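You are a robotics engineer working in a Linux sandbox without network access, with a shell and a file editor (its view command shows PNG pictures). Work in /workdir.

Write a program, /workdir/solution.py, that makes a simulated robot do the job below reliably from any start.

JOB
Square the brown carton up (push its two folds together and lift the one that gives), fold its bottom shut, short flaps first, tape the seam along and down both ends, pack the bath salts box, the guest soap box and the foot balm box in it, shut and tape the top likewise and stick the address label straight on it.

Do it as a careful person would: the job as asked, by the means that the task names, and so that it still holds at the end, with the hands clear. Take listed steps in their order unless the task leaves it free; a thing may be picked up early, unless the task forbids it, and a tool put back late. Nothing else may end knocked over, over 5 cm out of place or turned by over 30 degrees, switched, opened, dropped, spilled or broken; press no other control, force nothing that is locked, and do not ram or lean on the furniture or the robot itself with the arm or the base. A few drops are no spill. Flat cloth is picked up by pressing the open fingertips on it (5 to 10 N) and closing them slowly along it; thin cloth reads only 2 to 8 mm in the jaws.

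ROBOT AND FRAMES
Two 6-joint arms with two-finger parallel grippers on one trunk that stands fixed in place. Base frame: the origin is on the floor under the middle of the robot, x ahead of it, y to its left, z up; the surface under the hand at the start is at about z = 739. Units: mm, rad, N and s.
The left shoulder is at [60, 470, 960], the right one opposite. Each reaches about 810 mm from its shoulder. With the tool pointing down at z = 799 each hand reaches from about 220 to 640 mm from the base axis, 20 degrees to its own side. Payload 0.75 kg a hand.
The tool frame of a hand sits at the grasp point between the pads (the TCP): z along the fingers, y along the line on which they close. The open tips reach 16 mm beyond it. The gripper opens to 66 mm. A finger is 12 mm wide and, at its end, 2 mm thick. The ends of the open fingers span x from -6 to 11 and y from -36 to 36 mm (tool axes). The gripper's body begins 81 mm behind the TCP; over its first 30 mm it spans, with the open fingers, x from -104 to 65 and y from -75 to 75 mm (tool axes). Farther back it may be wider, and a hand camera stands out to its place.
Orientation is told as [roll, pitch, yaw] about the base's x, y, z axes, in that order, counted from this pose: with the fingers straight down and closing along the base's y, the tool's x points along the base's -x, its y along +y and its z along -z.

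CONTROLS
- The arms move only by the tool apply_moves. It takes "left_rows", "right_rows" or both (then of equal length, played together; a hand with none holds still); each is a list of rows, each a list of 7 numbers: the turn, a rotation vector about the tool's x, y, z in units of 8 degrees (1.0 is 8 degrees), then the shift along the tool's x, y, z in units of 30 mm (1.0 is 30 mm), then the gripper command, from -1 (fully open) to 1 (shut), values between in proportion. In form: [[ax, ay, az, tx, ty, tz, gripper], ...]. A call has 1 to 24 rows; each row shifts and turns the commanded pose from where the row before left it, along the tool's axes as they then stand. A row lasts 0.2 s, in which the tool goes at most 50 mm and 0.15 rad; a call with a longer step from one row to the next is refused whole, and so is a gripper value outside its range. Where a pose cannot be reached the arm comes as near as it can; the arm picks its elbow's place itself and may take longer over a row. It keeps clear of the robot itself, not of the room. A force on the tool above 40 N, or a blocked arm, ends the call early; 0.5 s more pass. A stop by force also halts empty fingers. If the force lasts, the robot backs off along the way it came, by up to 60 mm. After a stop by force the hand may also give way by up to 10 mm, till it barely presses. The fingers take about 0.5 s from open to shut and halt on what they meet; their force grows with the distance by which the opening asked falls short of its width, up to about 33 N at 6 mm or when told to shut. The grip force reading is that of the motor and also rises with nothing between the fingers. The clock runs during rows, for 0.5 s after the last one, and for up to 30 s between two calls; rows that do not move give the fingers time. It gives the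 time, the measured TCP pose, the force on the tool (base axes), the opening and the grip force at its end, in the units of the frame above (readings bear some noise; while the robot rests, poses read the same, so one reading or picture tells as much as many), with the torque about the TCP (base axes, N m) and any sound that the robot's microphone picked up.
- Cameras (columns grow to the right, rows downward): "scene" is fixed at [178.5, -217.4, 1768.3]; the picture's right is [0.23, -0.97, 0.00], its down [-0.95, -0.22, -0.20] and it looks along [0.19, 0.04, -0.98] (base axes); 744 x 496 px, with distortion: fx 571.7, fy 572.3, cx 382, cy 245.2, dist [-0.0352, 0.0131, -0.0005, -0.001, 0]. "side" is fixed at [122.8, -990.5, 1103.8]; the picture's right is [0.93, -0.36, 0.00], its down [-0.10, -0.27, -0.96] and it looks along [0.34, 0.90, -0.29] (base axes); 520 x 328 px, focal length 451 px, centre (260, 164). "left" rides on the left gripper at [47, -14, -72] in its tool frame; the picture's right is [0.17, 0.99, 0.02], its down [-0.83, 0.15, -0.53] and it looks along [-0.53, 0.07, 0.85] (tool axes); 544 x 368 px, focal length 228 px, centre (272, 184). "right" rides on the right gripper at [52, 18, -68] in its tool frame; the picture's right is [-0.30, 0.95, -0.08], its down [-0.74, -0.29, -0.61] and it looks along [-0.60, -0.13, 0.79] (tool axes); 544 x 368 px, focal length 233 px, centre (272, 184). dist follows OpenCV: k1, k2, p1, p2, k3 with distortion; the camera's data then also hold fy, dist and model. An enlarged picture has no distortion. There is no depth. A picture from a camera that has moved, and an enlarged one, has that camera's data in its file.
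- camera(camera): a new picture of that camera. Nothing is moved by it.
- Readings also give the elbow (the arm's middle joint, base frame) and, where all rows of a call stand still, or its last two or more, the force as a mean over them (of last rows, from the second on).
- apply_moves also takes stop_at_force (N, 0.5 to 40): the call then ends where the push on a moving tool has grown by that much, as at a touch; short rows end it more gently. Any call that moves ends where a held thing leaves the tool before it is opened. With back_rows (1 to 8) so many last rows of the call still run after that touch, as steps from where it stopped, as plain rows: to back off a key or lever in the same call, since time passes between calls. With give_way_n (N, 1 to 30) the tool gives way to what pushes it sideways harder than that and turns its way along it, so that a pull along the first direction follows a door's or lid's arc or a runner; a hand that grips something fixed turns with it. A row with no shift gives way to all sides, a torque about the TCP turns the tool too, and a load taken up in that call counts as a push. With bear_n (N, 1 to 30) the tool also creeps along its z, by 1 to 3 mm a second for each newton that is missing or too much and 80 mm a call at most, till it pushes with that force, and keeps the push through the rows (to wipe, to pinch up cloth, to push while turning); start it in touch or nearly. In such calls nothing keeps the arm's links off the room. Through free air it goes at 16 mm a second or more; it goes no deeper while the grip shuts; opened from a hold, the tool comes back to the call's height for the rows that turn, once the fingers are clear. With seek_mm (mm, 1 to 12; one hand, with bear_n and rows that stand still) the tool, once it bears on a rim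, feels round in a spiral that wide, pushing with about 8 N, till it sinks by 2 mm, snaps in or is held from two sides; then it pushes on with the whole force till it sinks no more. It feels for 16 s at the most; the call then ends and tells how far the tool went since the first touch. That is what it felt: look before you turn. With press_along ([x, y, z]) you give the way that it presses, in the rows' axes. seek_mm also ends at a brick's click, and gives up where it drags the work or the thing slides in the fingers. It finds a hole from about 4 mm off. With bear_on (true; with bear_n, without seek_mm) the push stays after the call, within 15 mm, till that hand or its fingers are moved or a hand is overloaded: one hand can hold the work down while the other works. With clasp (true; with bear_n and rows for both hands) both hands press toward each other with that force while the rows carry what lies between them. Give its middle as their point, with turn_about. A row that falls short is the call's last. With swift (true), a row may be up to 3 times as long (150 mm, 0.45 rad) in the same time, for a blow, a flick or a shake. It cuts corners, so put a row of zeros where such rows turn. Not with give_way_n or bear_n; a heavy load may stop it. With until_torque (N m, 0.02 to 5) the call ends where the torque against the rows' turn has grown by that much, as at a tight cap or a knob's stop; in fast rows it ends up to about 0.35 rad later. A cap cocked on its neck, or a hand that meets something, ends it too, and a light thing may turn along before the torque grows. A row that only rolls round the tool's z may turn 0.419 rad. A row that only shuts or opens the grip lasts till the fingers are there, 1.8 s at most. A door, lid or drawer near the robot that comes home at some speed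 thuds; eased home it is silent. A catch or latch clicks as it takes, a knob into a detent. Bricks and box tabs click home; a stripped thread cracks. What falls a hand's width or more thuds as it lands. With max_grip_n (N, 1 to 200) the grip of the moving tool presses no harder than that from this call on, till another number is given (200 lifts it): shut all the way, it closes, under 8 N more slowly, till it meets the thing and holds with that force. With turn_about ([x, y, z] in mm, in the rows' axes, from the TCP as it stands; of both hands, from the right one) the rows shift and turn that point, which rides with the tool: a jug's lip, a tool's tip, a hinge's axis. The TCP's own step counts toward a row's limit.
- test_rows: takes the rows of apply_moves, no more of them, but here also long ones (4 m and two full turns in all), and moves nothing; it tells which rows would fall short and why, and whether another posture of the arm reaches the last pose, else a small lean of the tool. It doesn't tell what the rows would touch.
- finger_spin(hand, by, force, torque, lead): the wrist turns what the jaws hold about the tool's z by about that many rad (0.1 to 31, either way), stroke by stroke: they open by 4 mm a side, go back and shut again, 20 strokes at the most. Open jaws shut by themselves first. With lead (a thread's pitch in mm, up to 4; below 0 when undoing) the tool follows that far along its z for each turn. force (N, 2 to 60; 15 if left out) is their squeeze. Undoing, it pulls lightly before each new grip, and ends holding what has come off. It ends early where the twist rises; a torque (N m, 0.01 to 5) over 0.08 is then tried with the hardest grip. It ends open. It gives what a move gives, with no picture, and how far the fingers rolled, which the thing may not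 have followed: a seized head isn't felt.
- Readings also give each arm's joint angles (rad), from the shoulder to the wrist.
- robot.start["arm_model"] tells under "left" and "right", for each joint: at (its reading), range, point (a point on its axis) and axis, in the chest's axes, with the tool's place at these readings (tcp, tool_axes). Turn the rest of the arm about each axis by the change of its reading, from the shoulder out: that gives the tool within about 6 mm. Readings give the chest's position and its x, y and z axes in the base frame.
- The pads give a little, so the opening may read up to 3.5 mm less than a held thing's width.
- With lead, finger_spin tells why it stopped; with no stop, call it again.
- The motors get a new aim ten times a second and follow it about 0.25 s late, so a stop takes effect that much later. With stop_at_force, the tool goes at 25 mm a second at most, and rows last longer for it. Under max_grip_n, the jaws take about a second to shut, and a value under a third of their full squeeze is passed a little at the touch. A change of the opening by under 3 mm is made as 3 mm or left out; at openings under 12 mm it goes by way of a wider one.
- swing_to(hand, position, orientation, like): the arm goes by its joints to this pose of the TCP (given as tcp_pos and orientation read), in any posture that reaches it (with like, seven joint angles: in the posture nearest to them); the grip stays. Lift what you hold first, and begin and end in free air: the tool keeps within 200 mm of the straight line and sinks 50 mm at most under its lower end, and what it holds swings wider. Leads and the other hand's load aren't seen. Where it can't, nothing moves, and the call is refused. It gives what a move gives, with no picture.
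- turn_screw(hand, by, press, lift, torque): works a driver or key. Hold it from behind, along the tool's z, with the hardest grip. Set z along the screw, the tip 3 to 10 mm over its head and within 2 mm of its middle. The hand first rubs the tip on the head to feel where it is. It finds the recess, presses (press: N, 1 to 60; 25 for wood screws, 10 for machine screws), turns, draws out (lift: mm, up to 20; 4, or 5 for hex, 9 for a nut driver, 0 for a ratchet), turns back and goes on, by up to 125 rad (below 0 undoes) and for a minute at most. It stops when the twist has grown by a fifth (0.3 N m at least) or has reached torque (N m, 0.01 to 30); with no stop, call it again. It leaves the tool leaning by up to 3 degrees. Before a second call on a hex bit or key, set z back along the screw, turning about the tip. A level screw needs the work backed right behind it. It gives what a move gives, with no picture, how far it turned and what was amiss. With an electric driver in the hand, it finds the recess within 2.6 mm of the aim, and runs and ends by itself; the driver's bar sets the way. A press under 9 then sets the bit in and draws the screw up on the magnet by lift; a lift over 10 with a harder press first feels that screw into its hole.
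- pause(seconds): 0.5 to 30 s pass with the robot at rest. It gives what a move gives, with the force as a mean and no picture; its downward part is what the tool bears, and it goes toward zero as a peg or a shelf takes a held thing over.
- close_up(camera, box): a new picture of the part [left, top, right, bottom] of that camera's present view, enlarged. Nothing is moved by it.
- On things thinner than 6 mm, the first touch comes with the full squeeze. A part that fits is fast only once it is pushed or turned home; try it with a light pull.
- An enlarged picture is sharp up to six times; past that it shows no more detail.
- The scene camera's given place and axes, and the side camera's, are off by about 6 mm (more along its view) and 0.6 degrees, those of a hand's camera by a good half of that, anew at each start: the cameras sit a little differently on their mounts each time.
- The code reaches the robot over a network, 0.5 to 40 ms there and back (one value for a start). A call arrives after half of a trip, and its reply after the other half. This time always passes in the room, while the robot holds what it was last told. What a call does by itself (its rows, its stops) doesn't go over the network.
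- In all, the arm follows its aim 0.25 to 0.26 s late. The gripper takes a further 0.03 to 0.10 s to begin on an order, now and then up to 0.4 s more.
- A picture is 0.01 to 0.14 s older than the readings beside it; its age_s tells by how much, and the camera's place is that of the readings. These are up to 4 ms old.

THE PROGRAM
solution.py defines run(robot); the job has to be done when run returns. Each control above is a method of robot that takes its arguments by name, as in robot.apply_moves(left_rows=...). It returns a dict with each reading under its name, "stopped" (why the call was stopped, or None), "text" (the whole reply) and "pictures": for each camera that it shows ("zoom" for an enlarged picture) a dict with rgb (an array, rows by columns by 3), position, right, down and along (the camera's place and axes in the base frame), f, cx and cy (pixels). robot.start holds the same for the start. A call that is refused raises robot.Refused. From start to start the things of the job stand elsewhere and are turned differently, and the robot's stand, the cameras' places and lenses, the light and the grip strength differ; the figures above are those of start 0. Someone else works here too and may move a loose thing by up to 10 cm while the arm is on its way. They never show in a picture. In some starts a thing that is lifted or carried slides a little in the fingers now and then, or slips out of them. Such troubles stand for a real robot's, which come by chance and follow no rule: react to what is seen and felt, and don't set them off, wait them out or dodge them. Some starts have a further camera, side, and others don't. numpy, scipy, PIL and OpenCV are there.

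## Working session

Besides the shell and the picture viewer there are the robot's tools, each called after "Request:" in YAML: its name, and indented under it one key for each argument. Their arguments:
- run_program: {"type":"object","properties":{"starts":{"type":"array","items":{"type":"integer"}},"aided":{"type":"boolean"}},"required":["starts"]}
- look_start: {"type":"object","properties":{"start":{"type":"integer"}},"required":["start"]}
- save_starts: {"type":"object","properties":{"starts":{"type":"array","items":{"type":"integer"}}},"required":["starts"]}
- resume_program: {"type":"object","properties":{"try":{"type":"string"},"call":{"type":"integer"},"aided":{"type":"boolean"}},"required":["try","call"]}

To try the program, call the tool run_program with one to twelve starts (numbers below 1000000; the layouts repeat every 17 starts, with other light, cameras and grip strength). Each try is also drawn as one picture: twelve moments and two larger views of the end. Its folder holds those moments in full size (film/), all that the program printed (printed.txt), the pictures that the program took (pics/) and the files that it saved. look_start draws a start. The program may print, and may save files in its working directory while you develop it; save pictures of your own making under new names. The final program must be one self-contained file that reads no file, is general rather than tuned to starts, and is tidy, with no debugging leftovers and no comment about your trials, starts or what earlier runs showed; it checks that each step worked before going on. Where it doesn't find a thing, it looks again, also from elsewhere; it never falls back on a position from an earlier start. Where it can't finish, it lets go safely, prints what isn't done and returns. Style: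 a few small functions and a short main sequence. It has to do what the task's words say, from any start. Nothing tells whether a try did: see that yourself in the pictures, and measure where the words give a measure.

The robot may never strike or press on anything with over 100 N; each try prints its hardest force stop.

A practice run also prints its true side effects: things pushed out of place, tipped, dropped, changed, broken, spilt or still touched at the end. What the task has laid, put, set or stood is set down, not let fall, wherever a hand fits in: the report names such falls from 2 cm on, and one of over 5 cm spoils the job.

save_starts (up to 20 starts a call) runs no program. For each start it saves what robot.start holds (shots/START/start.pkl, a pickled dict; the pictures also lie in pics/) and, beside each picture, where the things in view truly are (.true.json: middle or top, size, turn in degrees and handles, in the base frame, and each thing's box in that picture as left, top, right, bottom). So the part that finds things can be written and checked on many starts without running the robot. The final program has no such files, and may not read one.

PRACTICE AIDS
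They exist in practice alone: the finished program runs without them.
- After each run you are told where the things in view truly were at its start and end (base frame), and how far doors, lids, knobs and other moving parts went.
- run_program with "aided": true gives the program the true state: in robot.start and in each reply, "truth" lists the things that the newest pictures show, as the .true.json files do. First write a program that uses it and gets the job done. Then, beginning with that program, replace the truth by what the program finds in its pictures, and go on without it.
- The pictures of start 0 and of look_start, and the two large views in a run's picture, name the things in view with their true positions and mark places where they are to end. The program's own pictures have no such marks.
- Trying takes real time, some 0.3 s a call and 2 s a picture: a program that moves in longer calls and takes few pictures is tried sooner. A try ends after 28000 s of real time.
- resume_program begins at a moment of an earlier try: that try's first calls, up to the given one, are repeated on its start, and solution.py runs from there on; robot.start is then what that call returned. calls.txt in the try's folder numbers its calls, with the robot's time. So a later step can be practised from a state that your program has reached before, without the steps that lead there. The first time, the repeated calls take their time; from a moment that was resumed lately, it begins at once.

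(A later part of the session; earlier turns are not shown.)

```bash
cd /workdir && cat src/c1_sight.py src/c2_carton.py src/c3_find.py
```

```text
# ---------------------------------------------------------------- pictures

TABLE = 738


class View:
    """A picture with its pinhole camera, its colours balanced on the green of the table."""

    def __init__(self, picture, gain=None):
        rgb, self.f = picture["rgb"], picture["f"]
        self.centre = np.array([picture["cx"], picture["cy"]]) - 0.5
        axes = np.column_stack([picture[k] for k in ("right", "down", "along")])
        self.pose = np.array(picture["position"], float), Rotation.from_matrix(axes).as_matrix()
        if "dist" in picture:
            K = np.array([[self.f, 0, self.centre[0]], [0, self.f, self.centre[1]], [0, 0, 1]])
            rgb = cv2.undistort(rgb, K * [1, picture["fy"] / self.f, 1], np.array(picture["dist"]), None, K)
        rgb = cv2.GaussianBlur(rgb.astype(np.float32), (0, 0), 0.8) / 255
        self.gain = self.balance(rgb) if gain is None else gain
        self.rgb = (rgb * self.gain).astype(np.float32)
        self.hue, self.vivid, self.bright = cv2.split(cv2.cvtColor(self.rgb, cv2.COLOR_RGB2HSV))

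    def pixels(self, points, pose=None):
        eye, axes = pose or self.pose
        d = (points - eye) @ axes
        return self.centre + self.f * d[..., :2] / np.maximum(d[..., 2:], 1)

    def points(self, pixels, height):
        """Where the rays through pixels meet a level plane."""
        d = (np.asarray(pixels) - self.centre) / self.f @ self.pose[1].T[:2] + self.pose[1][:, 2]
        return self.pose[0] + d * (height - self.pose[0][2]) / d[..., 2:]

    def mask(self, colour):
        hue, spread, least, most, bright = colour
        return ((np.abs(wrap(self.hue - hue)) <= spread) & (self.vivid >= least) & (self.vivid <= most)
                & (self.bright > bright))

    def balance(self, rgb):
        """The gains that give the table, the greenest large area before the robot, its usual colour."""
        ground = self.points(np.indices(rgb.shape[1::-1]).T, TABLE)
        rgb = rgb[(np.abs(ground[..., :2] - [480, -70]) < [160, 500]).all(-1)]
        rgb = rgb[rgb[:, 1] > 0.45 * np.percentile(rgb[:, 1], 85)]
        redness = rgb[:, 0] / rgb[:, 1]
        return np.array([0.41, 0.5, 0.46]) / np.median(rgb[np.abs(redness - np.percentile(redness, 12)) < 0.07], axis=0)


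def sample(image, pixels):
    uv = np.asarray(pixels, np.float32)
    values = cv2.remap(np.asarray(image, np.float32), uv.reshape(len(uv), -1, 2), None, cv2.INTER_LINEAR)
    return values.reshape(uv.shape[:-1] + image.shape[2:])


def depths(blocks, eye, points):
    """How far beyond each point its ray from the eye first meets a block."""
    if not blocks:
        return np.full(len(points), np.inf)
    c, R, h = (np.array(v) for v in zip(*blocks))
    start, way = np.einsum("bi,bij->bj", eye - c, R), np.einsum("pi,bij->pbj", points - eye, R) + 1e-9
    near, far = ((s * np.sign(way) * h - start) / way for s in (-1, 1))
    t = np.where((near.max(-1) < far.min(-1)) & (near.max(-1) > 0), near.max(-1), np.inf).min(-1)
    return (t - 1) * np.linalg.norm(points - eye, axis=1)


def rims(blocks, eye, step):
    """Points along the blocks' outlines: the block's number, then place, tangent and outward way in its axes."""
    rows = []
    for b, (c, R, h) in enumerate(blocks):
        e = R.T @ (eye - c)
        for i, j, k in (0, 1, 2), (1, 2, 0), (2, 0, 1):
            n = int(2 * h[i] / step)
            for sj, sk in (1, 1), (1, -1), (-1, 1), (-1, -1):
                if (sj * e[j] > h[j]) != (sk * e[k] > h[k]):
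                    along, out = np.eye(3)[i], sj * np.eye(3)[j] + sk * np.eye(3)[k]
                    rows += [np.r_[b, h * (out + along * ((2 * m + 1) / n - 1)), along, out] for m in range(n)]
    return np.array(rows)


def placed(blocks, number, local):
    c, R = (np.array(v)[number] for v in list(zip(*blocks))[:2])
    return c + np.einsum("pij,pj->pi", R, local)


def edges(view, pose, blocks, inside, reach, inner, step):
    """Seek a thing's edges across its expected outline, up to reach mm off it."""
    rim, eye = rims(blocks, pose[0], step), pose[0]
    number, local = rim[:, 0].astype(int), rim[:, 1:4]
    points = placed(blocks, number, local)
    out = np.cross(placed(blocks, number, local + rim[:, 4:7]) - points, points - eye)
    out *= (np.sign((out * (placed(blocks, number, local + rim[:, 7:]) - points)).sum(1)) / np.linalg.norm(out, axis=1))[:, None]
    behind = np.minimum(*(depths(blocks, eye, points + d * out) for d in (2, 7)))
    at = view.pixels(points, pose)
    keep = ((behind > (12 if inner else 1e6)) & (depths(view.hiding, eye, points) > 0)
            & (at > 3).all(1) & (at < np.array(view.hue.shape[::-1]) - 4).all(1) & ((points - eye) @ pose[1][:, 2] > 30))
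    if keep.sum() < 3:
        return None
    at, across, free = at[keep], view.pixels((points + out)[keep], pose) - at[keep], np.isinf(behind[keep])
    scale = np.linalg.norm(across, axis=1)
    across /= scale[:, None]
    half = int(reach * np.median(scale)) + 7
    line = at[:, None] + np.arange(-half, half + 1)[:, None] * across[:, None]
    tone = sum(np.log(sample(view.rgb, line + d * across[:, None, ::-1] * [1, -1]) + 0.05) for d in (-1.5, 0, 1.5)) / 3
    own, lit = sample(inside, line), sample(view.bright, line) > 0.02
    change = np.linalg.norm(np.exp(tone[:, 2:]) - np.exp(tone[:, :-2]), axis=2)
    before, here, after = change[:, 2:-4], change[:, 3:-3], change[:, 4:-2]
    good = ((here > before) & (here >= after) & (here > 0.015) & (own[:, :-8] + own[:, 1:-7] > 0.9) & lit[:, 8:]
            & ((own[:, 8:] + own[:, 7:-1] < 1.1) | ~free[:, None]))
    offset = np.arange(4 - half, half - 3) + 0.5 * (before - after) / np.minimum(before - 2 * here + after, -1e-9)
    best = np.argsort(-here * good, axis=1)[:, :3]
    found = np.take_along_axis(np.where(good, offset, 1e3), best, axis=1) + (at * across).sum(1)[:, None]
    return number[keep], local[keep], across / scale[:, None], found / scale[:, None]


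def misses(view, pose, blocks, match):
    """How many mm each point of an outline lies off the nearest edge that was seen for it."""
    number, local, across, found = match
    off = (view.pixels(placed(blocks, number, local), pose) * across).sum(1)[:, None] - found
    return np.take_along_axis(off, np.abs(off).argmin(1)[:, None], axis=1)[:, 0]


def softened(miss, scale):
    """A miss that counts ever less, the less likely it is to be the right edge."""
    return miss / np.hypot(miss, scale)


def fit(scenery, guess, doubt, reaches, inner=False, step=6, also=lambda x: []):
    """Adjust a model's numbers till its outline lies on the edges seen.

    scenery(numbers) lists (view, camera pose, blocks, mask of the thing's colour). Gives the numbers
    and, for each view, the share of the outline that was found."""
    x = guess = np.array(guess, float)
    for reach in reaches:
        matches = [edges(*sight, reach, inner, step) for sight in scenery(x)]

        def errors(y):
            return [np.zeros(0) if m is None else misses(*sight[:3], m) for sight, m in zip(scenery(y), matches)]

        def costs(y):
            return np.r_[softened(np.concatenate(errors(y)), reach / 2), (y - guess) / doubt, also(y)]

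        x = optimize.least_squares(costs, x, x_scale=doubt, ftol=1e-5, max_nfev=30).x
    return x, np.array([(np.abs(e) < 2).sum() / max(len(e), 20) for e in errors(x)])


class Eyes:
    """Takes pictures and knows how far the cameras sit off their given places."""

    def __init__(self, arms):
        self.arms, self.whole = arms, None
        self.gain, self.mount = {}, {camera: np.zeros(6) for camera in HANDS + ("scene",)}

    def look(self, camera="scene", points=None):
        """A picture; from the scene camera, the part of it that holds the points."""
        arms = self.arms
        if points is None:
            picture = arms.call("camera", camera=camera)["pictures"][camera]
        else:
            at, size = self.whole.pixels(points), np.array(self.whole.hue.shape[::-1])
            low = np.clip(at.min(0), 0, size - 60)
            box = np.r_[low, np.clip(at.max(0), low + 60, size)]
            picture = arms.call("close_up", camera=camera, box=[int(v) for v in box])["pictures"]["zoom"]
        view = View(picture, self.gain.get(camera))
        view.camera, view.given, self.gain[camera] = camera, view.pose, view.gain
        if camera in HANDS:
            view.joints, view.tool = arms.joints(camera) - arms.offsets[camera], arms.reading(camera)
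        view.hiding = [b for h in HANDS for b in hand_blocks(h, arms.pose(h), arms.width(h))[:8 if h == camera else None]]
        view.pose = corrected(view, self.mount[camera], arms.offsets.get(camera))
        if camera == "scene" and points is None:
            self.whole = view
        return view

    def around(self, point, radius):
        return self.look("scene", point + radius * np.array([heading(a) for a in range(0, 360, 30)]))


def corrected(view, mount, offsets):
    eye, axes = view.given
    pose = eye + axes @ mount[:3], axes @ turn(mount[3:], 1)
    return nudged(view.camera, pose, view.joints, offsets) if view.camera in HANDS else pose


# ---------------------------------------------------------------- the carton

LONG, WIDE, CARD, FLAP = 220, 150, 3.6, 76.5
HALF_HEIGHT = 50.6, 46.7
BROWN = 38, 28, 0.16, 0.62, 0.12


class Carton(collections.namedtuple("Carton", "middle axes corner flaps", defaults=[90, (0,) * 8])):
    """The axes run along the front wall, to the back and toward the first four flaps.
    Walls and flaps go in the order front, right, back, left."""

    @property
    def yaw(self):
        return bearing(self.axes[:, 0])

    def at(self, *place):
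        return self.middle + self.axes @ place

    def blocks(self):
        blocks, side = [], about_z(self.corner) @ X
        for i, (along, at) in enumerate(((X, -side * WIDE), (side, X * LONG), (-X, side * WIDE), (-side, -X * LONG))):
            R = self.axes @ np.array([[along[0], -along[1], 0], [along[1], along[0], 0], Z])
            c = self.at(*at / 2) - R[:, 1] * CARD / 2
            half, height = (LONG, WIDE)[i % 2] / 2, HALF_HEIGHT[i % 2]
            blocks.append((c, R, np.array([half, CARD / 2, height])))
            for end, angle in (1, self.flaps[i]), (-1, self.flaps[i + 4]):
                F = R @ np.array([X, [0, cos(angle), end * sin(angle)], [0, -end * sin(angle), cos(angle)]])
                blocks.append((c + end * (height * R[:, 2] + FLAP / 2 * F[:, 2]), F,
                               np.array([half - CARD, CARD / 2, FLAP / 2])))
        return blocks


def lying(x, y, table, yaw, corner=2):
    """The carton on its front wall, whose middle is at x, y."""
    ex = heading(yaw)
    middle = np.array([x, y, table + CARD]) + WIDE / 2 * (cos(corner) * ex + sin(corner) * Z)
    return Carton(middle, np.column_stack([ex, Z, np.cross(ex, Z)]), corner)


# ---------------------------------------------------------------- finding the things

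def patches(view, mask, height, smooth=3):
    """The patches of a mask as rectangles on a level plane, the largest first: middle, length, width, yaw, fill."""
    mask = cv2.morphologyEx(mask.astype(np.uint8), cv2.MORPH_OPEN, np.ones((smooth, smooth)))
    found = []
    for contour in cv2.findContours(mask, cv2.RETR_EXTERNAL, cv2.CHAIN_APPROX_SIMPLE)[0]:
        ground = view.points(contour[:, 0], height)[:, :2].astype(np.float32)
        middle, (a, b), yaw = cv2.minAreaRect(ground)
        if a * b > 150 and 150 < middle[0] < 1000 and abs(middle[1]) < 900:
            found.append((np.r_[middle, height], max(a, b), min(a, b), yaw + 90 * (b > a), cv2.contourArea(ground) / (a * b)))
    return sorted(found, key=lambda p: -p[1] * p[2] * p[4])


def flat_mask(view):
    return view.mask(BROWN[:4] + (0.33,))


def find_flat(view, table):
    """x, y and yaw of the flat carton's lower long wall."""
    for middle, length, width, yaw, fill in patches(view, flat_mask(view), table + 8, 5):
        if abs(length - 370) < 30 and abs(width - 252) < 30 and fill > 0.6:
            def slot(a):
                return sample(view.bright, view.pixels(middle + np.mgrid[-42:-29, -110:111:44, :1].T[0, [0, 5]] @ about_z(a).T)).min(1).sum()
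            yaw = wrap(min(yaw, yaw + 180, key=slot))
            x, seen = fit(lambda x: [(view, view.pose, lying(*x[:2], table, x[2]).blocks(), flat_mask(view))],
                          np.r_[(middle - 75 * heading(yaw))[:2], yaw], [20, 20, 5], (12, 6))
            return x


BOXES = {"guest soap": ((66, 26, 0.25, 1, 0.25), (80, 52, 30)),
         "bath salts": ((268, 35, 0.22, 1, 0.1), (110, 52, 40)),
         "foot balm": ((181, 22, 0.32, 1, 0.2), (75, 40, 36))}
RED, AMBER, WHITE, GREEN = (0, 17, 0.5, 1, 0.12), (35, 16, 0.6, 1, 0.12), (0, 180, 0, 0.2, 0), (150, 35, 0.09, 0.36, 0.2)


def filled(view, mask, gap_mm):
    """A mask with the gaps up to some width and the holes in it closed."""
    size = int(gap_mm * view.f / (view.pose[0][2] - TABLE)) | 1
    return ndimage.binary_fill_holes(cv2.morphologyEx(mask.astype(np.uint8), cv2.MORPH_CLOSE,
                                                      cv2.getStructuringElement(cv2.MORPH_ELLIPSE, (size, size))))


def pale(view):
    """Where the picture shows white paper."""
    blue = view.rgb[..., 2]
    small = cv2.resize(blue, None, fx=1 / 8, fy=1 / 8, interpolation=cv2.INTER_AREA)
    size = min(int(25 * view.f / (view.pose[0][2] - TABLE)), 41)
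    return (view.vivid < 0.3) & (blue > 1.18 * cv2.resize(ndimage.percentile_filter(small, 55, size), blue.shape[::-1]))


def find_box(view, name, floor):
    """A box as a block whose x runs along its top: by the white field in its colour or, on another face, by that alone."""
    colour, size = BOXES[name]
    rated = []
    for middle, length, width, yaw, fill in patches(view, filled(view, pale(view), 6), floor + size[2], 5):
        if 0.74 < length / size[0] < 1.16 and 0.6 < width / size[1] < 1.2 and fill > 0.75:
            near = view.pixels(middle + np.mgrid[-1:1:41j, -1:1:41j, :1].T[0] * [length / 2 + 12, width / 2 + 12, 0] @ about_z(yaw).T)
            votes = {other: sample(view.mask(BOXES[other][0]), near).mean() for other in BOXES}
            rated.append((2 * votes[name] - sum(votes.values()), middle, yaw, size))
    for middle, length, width, yaw, fill in patches(view, filled(view, view.mask(colour) & (view.vivid > 0.4), 6), floor + 30, 5):
        for sides in np.array(size)[[[0, 1, 2], [0, 2, 1]]]:
            slant = np.abs(about_z(yaw).T @ unit(view.pose[0] - middle)) * sides[2]
            off = norm([length, width] - sides[:2] - slant[:2])
            rated.append((0.03 - off / 700 - (fill < 0.75), middle, yaw, sides))
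    vote, middle, yaw, sides = max(rated, key=lambda r: r[0], default=(0,) * 4)
    return (np.r_[middle[:2], floor + sides[2] / 2], about_z(yaw), np.array(sides) / 2) if vote > 0.01 else None


def disc(pose, middle, radius, low, high, count):
    return [block(pose[0] + pose[1] @ middle, pose[1] @ about_z(180 * i / count),
                  *(np.array([radius, radius * np.tan(np.pi / 2 / count), 0]) * s + z * Z for s, z in ((-1, low), (1, high))))
            for i in range(count)]


ROLL, ROLLER = np.array([38, 9, 0]), np.array([142, -51, 0])


def gun_blocks(pose):
    return ([block(*pose, [-153, -29, -14], [-26, -6, 14]), block(*pose, [80, -63, -29], [154, -5, 29])]
            + disc(pose, ROLL, 53, -29, 29, 4))


def find_gun(view, table):
    """The pose of the tape gun as it lies on its side: x runs from the handle to the roller."""
    mask = view.mask(RED)
    hubs = [p for p in patches(view, mask, table + 53) if abs(p[1] - 74) < 14 and abs(p[2] - 74) < 20]
    handles = [p for p in patches(view, mask, table + 29) if 70 < p[1] < 160 and 18 < p[2] < 55]
    for hub, handle in itertools.product(hubs, handles):
        def pose(x):
            return np.r_[x[:2], table + 29], about_z(x[2])

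        yaw = handle[3] + 180 * (heading(handle[3]) @ (hub[0] - handle[0]) < 0)
        x, seen = fit(lambda x: [(view, view.pose, gun_blocks(pose(x))[:1] + disc(pose(x), ROLL, 37, 23, 25, 9), mask)],
                      [*(hub[0] - about_z(yaw) @ ROLL)[:2], yaw], [20, 20, 10], (12, 5), step=4)
        if seen[0] > 0.45:
            return pose(x)


def label_block(pose):
    return block(*pose, [-57, -38, -0.2], [57, 38, 0.2])


def find_label(view, height):
    """The pose of the address label at a height: x runs along it, away from the robot."""
    mask = filled(view, pale(view), 5)
    for middle, length, width, yaw, fill in patches(view, mask, height, 5):
        if abs(length - 114) < 14 and abs(width - 76) < 12 and fill > 0.8:
            x, seen = fit(lambda x: [(view, view.pose, [label_block((np.r_[x[:2], height], about_z(x[2])))], mask)],
                          [*middle[:2], yaw], [10, 10, 5], (6, 3), step=3)
            return np.r_[x[:2], height], about_z(wrap(x[2], 180))


def find_leaflet(view, table):
    """The standing leaflet as blocks: its foot is the nearest long line with table before it and white behind."""
    green, white, rated = view.mask(GREEN), view.mask(WHITE[:4] + (0.5,)) & ~view.mask(GREEN), []
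    for yaw in range(-36, 37, 3):
        grid = np.mgrid[480:900:4, -900:500:10, table:table + 1].T[0] @ about_z(yaw).T
        before, behind = (sample(m, view.pixels(grid + d * heading(yaw))) for m, d in ((green, -8), (white, 8)))
        score = ndimage.uniform_filter1d(before * behind, 42, axis=0, mode="constant") - np.arange(grid.shape[1]) / 400
        rated.append((score.max(), grid.reshape(-1, 3)[score.argmax()], about_z(yaw)))
    score, *foot = max(rated, key=lambda r: r[0])
    return [block(*foot, [d, -215, 0], [193 - d, 215, 2.76 * (d + 32)]) for d in (0, 32, 64) if score > 0.2]


def find_table(view, table):
    """The table's front and left edges, each as its inward direction and its distance: lines with green behind them only."""
    green = view.mask(GREEN)
    bare = ~green & (view.bright > 0.03) & (view.vivid < 0.36)

    def edge(yaw, grid):
        before, behind, beyond = (sample(mask, view.pixels((grid.T[0] + [d, 0, table]) @ about_z(yaw).T))
                                  for mask, d in ((bare, -6), (green, 6), (green, -20)))
        score = (before * behind - beyond).mean(0)
        return score.max(), yaw, grid[0, score.argmax(), 0, 0]

    front = max(edge(yaw, np.mgrid[120:420:3, -560:400:8, :1]) for yaw in range(-24, 25))
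    return [(heading(yaw), distance) for _, yaw, distance in (front, edge(front[1] - 90, np.mgrid[-700:-200:3, 250:750:8, :1]))]
```

```bash
cd /workdir && cat src/d_calibrate.py src/e_cell.py src/f_boxes.py src/j_flip.py src/k_pack.py src/m_main.py
```

```text
# ---------------------------------------------------------------- calibration

PARK = {"left": tips_at([300, 640, 1020], DOWN), "right": tips_at([290, -740, 1020], DOWN)}


def viewpoints(hand, camera, target, q, count=8):
    """Postures, as unlike as possible, in which a hand's camera looks at a point; each near the one before."""
    options = []
    for toward, tilt, roll, distance in itertools.product(range(0, 360, 45), (10, 45, 75), range(0, 360, 45), (280, 400, 540)):
        R = leaning(heading(toward), tilt, roll)
        gaze = R @ camera[1] @ unit([0, -0.25, 1])
        pose = target - distance * gaze - R @ camera[0], R
        if gaze[2] < -0.55 and pose[0][2] < 1150:
            option, room = best_posture(hand, [pose])
            span = corners(hand_blocks(hand, pose)[:12]) if room > 12 and abs(option[3]) < 100 else None
            if span is not None and span[:, 2].min() > 880 and 130 < span[:, 0].min() and span[:, 0].max() < 570:
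                options.append(option)
    chosen = [q]
    for _ in range(count):
        chosen.append(max(options, key=lambda o: min(norm((o - c) * [3, 3, 3, 1, 1, 0.7]) for c in chosen)))
    for i in range(1, count):
        chosen[i:] = sorted(chosen[i:], key=lambda o: norm(o - chosen[i - 1]))
    return chosen[1:]


def fingertip_gauge(views):
    """Makes a function that tells by how many pixels a camera's mount would misplace the open fingertips."""
    view, gauges = views[0], []
    dark = ndimage.binary_opening(np.max([v.bright for v in views], axis=0) < 0.45, iterations=1)
    labels = ndimage.label(dark[:230])[0]
    for side in 1, -1:
        tip, root, other = (view.tool[0] + np.array(p) * [1, side, 1] @ view.tool[1].T
                            for p in ([[-3, 33.5, 16], [9.4, 33.5, 16]], [0, 38, 0], [0, -38, 0]))
        near = np.argwhere(labels)[:, ::-1]
        finger = np.argwhere(labels == labels[tuple(near[np.argmin(((near - view.pixels(root)) ** 2).sum(1))][::-1])])
        ways = np.array([heading(bearing(view.pixels(other) - view.pixels(root)) + side * a)[:2] for a in (0, 30, 55)])
        gauges.append((tip, ways, (finger[:, ::-1] @ ways.T).max(0) + 0.7))
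    return lambda mount: np.concatenate([(view.pixels(tip, corrected(view, mount, 0)) @ ways.T).max(0) - seen
                                         for tip, ways, seen in gauges])


def calibrate(arms, eyes, views, flat):
    """Find the joints' offsets, the cameras' places and the table's height from views of the flat carton."""
    masks = [flat_mask(view) for view in views]
    parts = {"scene": slice(4, 10), "left": slice(10, 22), "right": slice(22, 34)}

    def scenery(x):
        blocks = lying(*x[:4]).blocks()
        return [(v, corrected(v, *np.split(x[parts[v.camera]], [6])), blocks, m) for v, m in zip(views, masks)]

    gauges = {h: fingertip_gauge([v for v in views if v.camera == h]) for h in HANDS}

    def fingertips(x):
        return 15 * softened(np.concatenate([gauges[h](x[parts[h]][:6]) for h in HANDS]), 15)

    hand = [3, 3, 4, 0.35, 0.35, 0.35, 1, 1, 1, 2, 2, 4]
    x, seen = fit(scenery, np.r_[flat[:2], TABLE, flat[2], np.zeros(30)], [30, 30, 10, 3, 5, 5, 10, 0.6, 0.6, 0.6] + 2 * hand,
                  (70, 35, 15, 6, 3), step=14, also=fingertips)
    if np.median(seen) < 0.6:
        raise Failed("the cameras do not agree on where the carton lies")
    for camera, part in parts.items():
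        eyes.mount[camera] = x[part][:6]
    for hand in HANDS:
        arms.offsets[hand] = x[parts[hand]][6:]
    return x[[0, 1, 3]], x[2]


# ---------------------------------------------------------------- the robot at its table

def best(options, margins, enough, what):
    """The first option whose margins (mm or degrees) are all enough, else the one with the widest."""
    widest, choice = -np.inf, None
    for option in options:
        least = np.inf
        for margin in margins(option):
            least = min(least, margin)
            if least <= widest:
                break
        if least > widest:
            widest, choice = least, option
        if widest >= enough:
            break
    if widest < -5:
        raise Failed(f"there is no room to {what}")
    return choice


class Cell(Arms):
    """The arms, their eyes and what has been seen."""

    def __init__(self, robot):
        super().__init__(robot)
        self.eyes, self.table, self.edges = Eyes(self), TABLE, None
        self.flat = self.carton = self.gun = self.gun_home = self.gun_hold = self.label = self.workplace = None
        self.solids = {"trunk": TRUNK}

    def obstacles(self, *but):
        return [b for name, blocks in self.solids.items() if name not in but for b in blocks]

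    def on_table(self, point):
        return min(inward @ point - distance for inward, distance in self.edges)

    def margins(self, hand, path, obstacles, width=66):
        """The room that a hand has on a path: in its joints, to the obstacles and over the table."""
        yield best_posture(hand, path)[1] + 5
        for pose in path:
            blocks = hand_blocks(hand, pose, width)
            yield min(gap(blocks, obstacles), min(c[2] - np.abs(R[2]) @ h for c, R, h in blocks[8:]) - self.table + 5)

    def park(self, *hands):
        if goals := {h: PARK[h] for h in hands or HANDS if norm(self.aim[h][0] - PARK[h][0]) > 1}:
            self.reach(**goals)

    def seek(self, what, finder, near, radius):
        """Look for a thing; failing that, again with the arms out of the way, then with the hands' cameras."""
        found = finder(self.eyes.around(near, radius))
        if found is None:
            self.park()
            found = finder(self.eyes.look())
        for hand, y in ("left", 300), ("left", 50), ("right", -250), ("right", -550):
            if found is None:
                self.reach(**{hand: tips_at([330, y, 1080], DOWN)})
                found = finder(self.eyes.look(hand))
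                self.park(hand)
        if found is None:
            raise Failed(f"the {what} is not to be seen")
        return found

    def see_box(self, name):
        self.solids[name] = [self.seek(name + " box", lambda v: find_box(v, name, self.table), self.solids[name][0][0], 200)]
        return self.solids[name][0]

    def see_gun(self, near, radius):
        self.gun = self.seek("tape gun", lambda v: find_gun(v, self.table), near, radius)
        self.solids["gun"] = gun_blocks(self.gun)

    def see_label(self, near, radius):
        self.label = self.seek("address label", lambda v: find_label(v, self.table + 75), near, radius)
        self.solids["feeder"] = [block(*self.label, [-33, -60, -75], [85, 60, 0]), label_block(self.label)]


def survey(cell):
    """Calibrate arms and cameras on the flat carton, then find everything else."""
    cameras = {h: (R.T @ (eye - p), R.T @ axes) for h in HANDS
               for (p, R), (eye, axes) in [(cell.pose(h), View(cell.robot.start["pictures"][h], 1).pose)]}
    cell.park()
    whole = cell.eyes.look()
    flat = cell.seek("flat carton", lambda v: find_flat(v, TABLE), np.array([450, -230, TABLE]), 380)
    middle = lying(*flat[:2], TABLE, flat[2]).middle
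    views = [cell.eyes.around(middle, 250)]
    for hand in HANDS:
        for q in viewpoints(hand, cameras[hand], middle, cell.joints(hand)):
            cell.reach(**{hand: forward(hand, q)}, height=980)
            views.append(cell.eyes.look(hand))
        cell.park(hand)
    cell.flat, cell.table = calibrate(cell, cell.eyes, views, flat)
    whole.pose = corrected(whole, cell.eyes.mount["scene"], None)
    cell.edges, cell.solids["leaflet"] = find_table(whole, cell.table), find_leaflet(whole, cell.table)
    cell.see_gun(np.array([520, -520, cell.table]), 360)
    cell.gun_home = cell.gun
    cell.see_label(np.array([560, 120, cell.table]), 300)
    for name in BOXES:
        cell.solids[name] = [cell.seek(name + " box", lambda v: find_box(v, name, cell.table), np.array([450, 130, cell.table]), 320)]


# ---------------------------------------------------------------- moving the boxes

BOX_GRIP = 8


def box_grasp(box, tilt, roll, side=0):
    """Fingers across a box, leaning along it by tilt and sideways by side."""
    middle, R, half = box
    return tips_at(middle + (half[2] - 20) * Z, turn(R[:, 0], side) @ leaning(R[:, 0], tilt, roll))


def carried(pose, old, new):
    """Where a pose gets to that rides along with a thing."""
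    R = new[1] @ old[1].T
    return new[0] + R @ (pose[0] - old[0]), R @ pose[1]


def grasps(box):
    return [box_grasp(box, tilt, roll, side) for side in (0, 10, -10, 18, -18) for tilt in (0, 15, -15, 30, -30) for roll in (0, 180)]


def pick_box(cell, hand, name, plan):
    """Lift a box. plan(box) gives the hand's path, from the grasp on; the path that was used is returned."""
    box = cell.see_box(name)
    for _ in range(5):
        path = plan(box)
        above = shifted(path[0], 70 * Z)
        cell.reach(**{hand: [above, path[0]], hand + "_width": 66}, height=980)
        seen = find_box(cell.eyes.look(hand), name, cell.table)
        if seen is None or norm(seen[0] - box[0]) > 15:
            cell.park(hand)
            box, before = cell.see_box(name), box
            if seen is not None or norm(box[0] - before[0]) > 4:
                continue
            cell.reach(**{hand: [above, path[0]]}, height=980)
            seen = before
        turned = about_z(wrap(bearing(seen[1][:, 0]) - bearing(box[1][:, 0]), 180)) @ box[1]
        grasp = carried(path[0], box, (seen[0], turned))
        cell.arrive(**{hand: shifted(grasp, 32 * Z)})
        cell.arrive(**{hand: grasp}, speed=80)
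        cell.jaws(force=BOX_GRIP, rest=5, **{hand: 0})
        cell.shift(**{hand: 110 * Z})
        if cell.width(hand) > 1.5 * box[2][1]:
            cell.solids[name] = []
            return path
        cell.jaws(**{hand: 66})
        cell.park(hand)
        box = cell.see_box(name)
    raise Failed(f"the {name} box could not be picked up")


def lower_box(cell, hand, pose):
    """Set a held box down where the hand has this pose, and let go."""
    cell.arrive(**{hand: shifted(pose, 14 * Z)}, within=3)
    for _ in range(3):
        height = cell.pose(hand)[0][2]
        cell.shift(**{hand: -min(height - pose[0][2] + 5, 16) * Z}, speed=40)
        if cell.pose(hand)[0][2] < pose[0][2] + 1 or height - cell.pose(hand)[0][2] < 1:
            break
    cell.jaws(**{hand: 66})


def move_box(cell, name, spots, keep_clear, also=lambda spot: ()):
    """Carry a box with the left hand to the best of some places (x, y, yaw)."""
    others, chosen = cell.obstacles(name), {}

    def plan(box):
        def place_margins(spot):
            yield min(map(cell.on_table, corners([spot])))
            yield gap([spot], others + keep_clear) - 15
            yield from also(spot)
            yield from cell.margins("left", [shifted(carried(grasp, box, spot), h * Z) for h in (110, 0)], others)

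        grasp = best(grasps(box), lambda g: cell.margins("left", [shifted(g, 110 * Z), g], others), 10, f"grasp the {name} box")
        chosen["spot"] = best(((np.array([x, y, box[0][2]]), about_z(yaw), box[2]) for x, y, yaw in spots),
                              place_margins, 12, f"put the {name} box")
        return [grasp, carried(grasp, box, chosen["spot"])]

    cell.park("right")
    place = pick_box(cell, "left", name, plan)[1]
    cell.reach([shifted(place, 110 * Z), place], height=900)
    lower_box(cell, "left", place)
    cell.shift(90 * Z)
    cell.solids[name] = [chosen["spot"]]


def clear_boxes(cell, needed):
    """Set aside the boxes that stand where room is needed."""
    spots = sorted(itertools.product(range(260, 600, 20), range(120, 460, 20), range(0, 360, 45)),
                   key=lambda s: np.hypot(s[0] - 380, s[1] - 250))
    for name in sorted(BOXES, key=lambda name: -cell.solids[name][0][0][1]):
        for _ in range(3):
            if gap(cell.solids[name], needed) < 15:
                move_box(cell, name, spots, needed)


# ---------------------------------------------------------------- turning the carton over

PIVOT, CLASP = -30, 6


def clasp_poses(middle, yaw, angle=0, off=0):
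    """Shut fingertips nearly square on both end walls. They roll with the carton, the left ones less, as its weight helps."""
    reach = (LONG / 2 + CARD + 1 + off) * heading(yaw)
    return (tips_at(middle - reach, leaning(heading(yaw - 12), 84, np.interp(angle, [0, 50, 140, 180], [-70, -20, -20, 20]))),
            tips_at(middle + reach, leaning(heading(yaw + 169), 82, 170 - angle)))


def carry(cell, steps):
    """Clasp the carton at the first of some places (middle, yaw, roll), take it through the others and let go."""
    left, right = zip(*(clasp_poses(*step) for step in steps))
    cell.arrive(*clasp_poses(*steps[0], 9))
    cell.move(left[0], right[0], speed=40)
    cell.push = {"left": CLASP * heading(steps[0][1]), "right": -CLASP * heading(steps[0][1])}
    cell.trace = lambda i: [(np.array(T[1:4]) @ (cell.tips("left") - T[0]), np.array(T[1:4]) @ (cell.tips("right") - T[0]), bearing(T[1]), 57 * T[1][2], "roll", bearing([T[3][2], -T[3] @ heading(steps[0][1] + 90)])) for T in [tcarton(cell)]][0]  # DEV
    cell.move(list(left), list(right), speed=80)
    cell.push = {h: 0 * Z for h in HANDS}
    cell.move(left[-1], right[-1], rest=1)
    cell.move(*clasp_poses(*steps[-1], 9), speed=60)


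def turn_over(cell):
    """Carry the carton to the workplace by its upper half, take it again lower down and roll it over."""
    old, yaw = see_standing(cell), cell.workplace[2]
    moved, new = standing(cell, *cell.workplace), standing(cell, *cell.workplace, 90, (0,) * 4 + (90,) * 4)
    across = [(carton.at(0, 0, height), carton.yaw, 0) for carton, height in ((old, 25), (old, 40), (moved, 40), (moved, 23))]
    over = ([(moved.at(0, 0, PIVOT), yaw, 0)] + [(moved.at(0, 0, PIVOT + 55), yaw, angle) for angle in np.linspace(0, 180, 7)]
            + [(new.at(0, 0, -PIVOT), yaw, 180)])
    begin, end = (old.at(0, 0, 120), old.yaw, 0, 18), (new.at(0, 0, 190), yaw, 180, 24)
    cell.reach(*map(list, zip(*(clasp_poses(*step) for step in [begin] + across + over))), left_width=0, right_width=0)
    carry(cell, across)
    carry(cell, over)
    cell.move(*clasp_poses(*end))
    cell.carton = new


# ---------------------------------------------------------------- packing

# For each box: its place along and across the carton, the height of what it comes to stand on,
# and how far ahead of its middle and how deep it is gripped. The ends stay free for the short flaps.
STOWAGE = {"bath salts": (-20, 11, 7, 22, 20), "guest soap": (41, 25, 7, 10, 12), "foot balm": (-12, 24, 44, 10, 15)}
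PACKING_TILT = 25


def packing_grasp(name, box):
    middle, R, half = box
    return tips_at(middle + R @ [STOWAGE[name][3], 0, half[2] - STOWAGE[name][4]], leaning(R[:, 0], PACKING_TILT))


def turned_away(box):
    """The same box with its x pointing away from the right shoulder."""
    return box[0], box[1] @ about_z(180 * (box[1][:, 0] @ outward("right", box[0]) < 0)), box[2]


def packing_margins(cell, name, box):
    grasp = packing_grasp(name, turned_away(box))
    yield 580 - stretch("right", shifted(grasp, 110 * Z))
    yield from cell.margins("right", [shifted(grasp, 110 * Z), grasp], cell.obstacles(name))


def stowing_path(carton, name, half):
    """The right hand's way down between the flaps with a box, leaning toward the middle."""
    along, across, floor = STOWAGE[name][:3]
    grasp, axes = packing_grasp(name, (*ORIGIN, half)), carton.axes @ about_y(-along / 5) @ about_z(90)
    return [carried(grasp, ORIGIN, (carton.at(along, y, z + half[2] - HALF_HEIGHT[0] - CARD / 2), axes))
            for y, z in ((0, 205), (across / 2, 160), (across, 115), (across, floor + 11))]


def pack_box(cell, name):
    """Put a box in with the right hand; the left one first brings it within its reach."""
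    spots = [(x, y, bearing(outward("right", np.array([x, y, 0]))) + askew + end) for askew in (0, 15, -15)
             for x, y in sorted(itertools.product(range(260, 520, 20), range(-40, 180, 20)), key=lambda s: np.hypot(s[0] - 345, s[1] - 90))
             for end in (0, 180)]
    for _ in range(3):
        if min(packing_margins(cell, name, cell.solids[name][0])) > 5:
            break
        move_box(cell, name, spots, [], lambda spot: packing_margins(cell, name, spot))
        cell.park("left")
        cell.see_box(name)
    half = cell.solids[name][0][2]
    pick_box(cell, "right", name, lambda box: [packing_grasp(name, turned_away(box))])
    path = stowing_path(cell.carton, name, half)
    cell.reach(right=path, height=990)
    cell.settle(right=path[0])
    cell.trace = lambda i: [cell.carton.axes.T @ (p - cell.carton.middle) + 52.4 * Z for p in (cell.tips("right"), np.array(cell.truth[name + " box"]["centre"]))] + [cell.truth[name + " box"].get("tilt"), cell.truth[name + " box"]["n"], cell.now["right_force"]]  # DEV
    cell.move(right=[cell.leading("right", pose) for pose in path[1:]], speed=70)
    cell.jaws(right=min(cell.width("right") + 9, 66))
    cell.move(right=path[::-1], speed=100)
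    cell.park("right")


def pack(cell):
    for name in STOWAGE:
        cell.solids["carton"] = see_standing(cell).blocks()
        pack_box(cell, name)
    cell.solids["carton"] = []


# ---------------------------------------------------------------- the job

def find_workplace(cell, upright):
    """Where the carton has to stand, bottom up or upright, for both hands to reach all that they do at it."""
    fixed, hold = cell.obstacles(*BOXES), gun_grasp(ORIGIN, DROOP)

    def margins(place):
        carton = standing(cell, *place, 90, (0,) * 4 + (90 * upright,) * 4)
        yield cell.on_table(carton.at(-110, -75, 0)) / 2 + 25
        yield cell.on_table(carton.at(110, -75, 0))
        yield gap(carton.blocks(), fixed) - 25
        yield 595 - stretch("right", tips_at(carton.at(-25, 77, 110), DOWN))
        yield 590 - stretch("left", steady_pose(carton))
        yield 562 - stretch("right", carried(hold, ORIGIN, gun_at(carton, END + 4, 10, -46)))
        for step in (END + 4, 10, -46), (-END, 40, 61), (-END, -22, 54):
            yield gap(hand_blocks("right", carried(hold, ORIGIN, gun_at(carton, *step))), cell.obstacles("gun", *BOXES)) - 10
        for step in [(carton.at(0, 0, -PIVOT), carton.yaw, angle, 9) for angle in (0, 180)] * upright:
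            for hand, pose in zip(HANDS, clasp_poses(*step)):
                yield min(gap(hand_blocks(hand, pose, 0), fixed) - 10, 3 * best_posture(hand, [pose])[1] + 3)

    wanted = (410, -165, -52) if upright else (400, -165, -49)
    places = sorted(itertools.product(range(380, 461, 10), range(-230, -109, 10), range(-62, -41, 2)),
                    key=lambda place: norm(np.subtract(place, wanted) * [1, 1, 4]))
    return best(places, margins, 12, "stand the carton")
```

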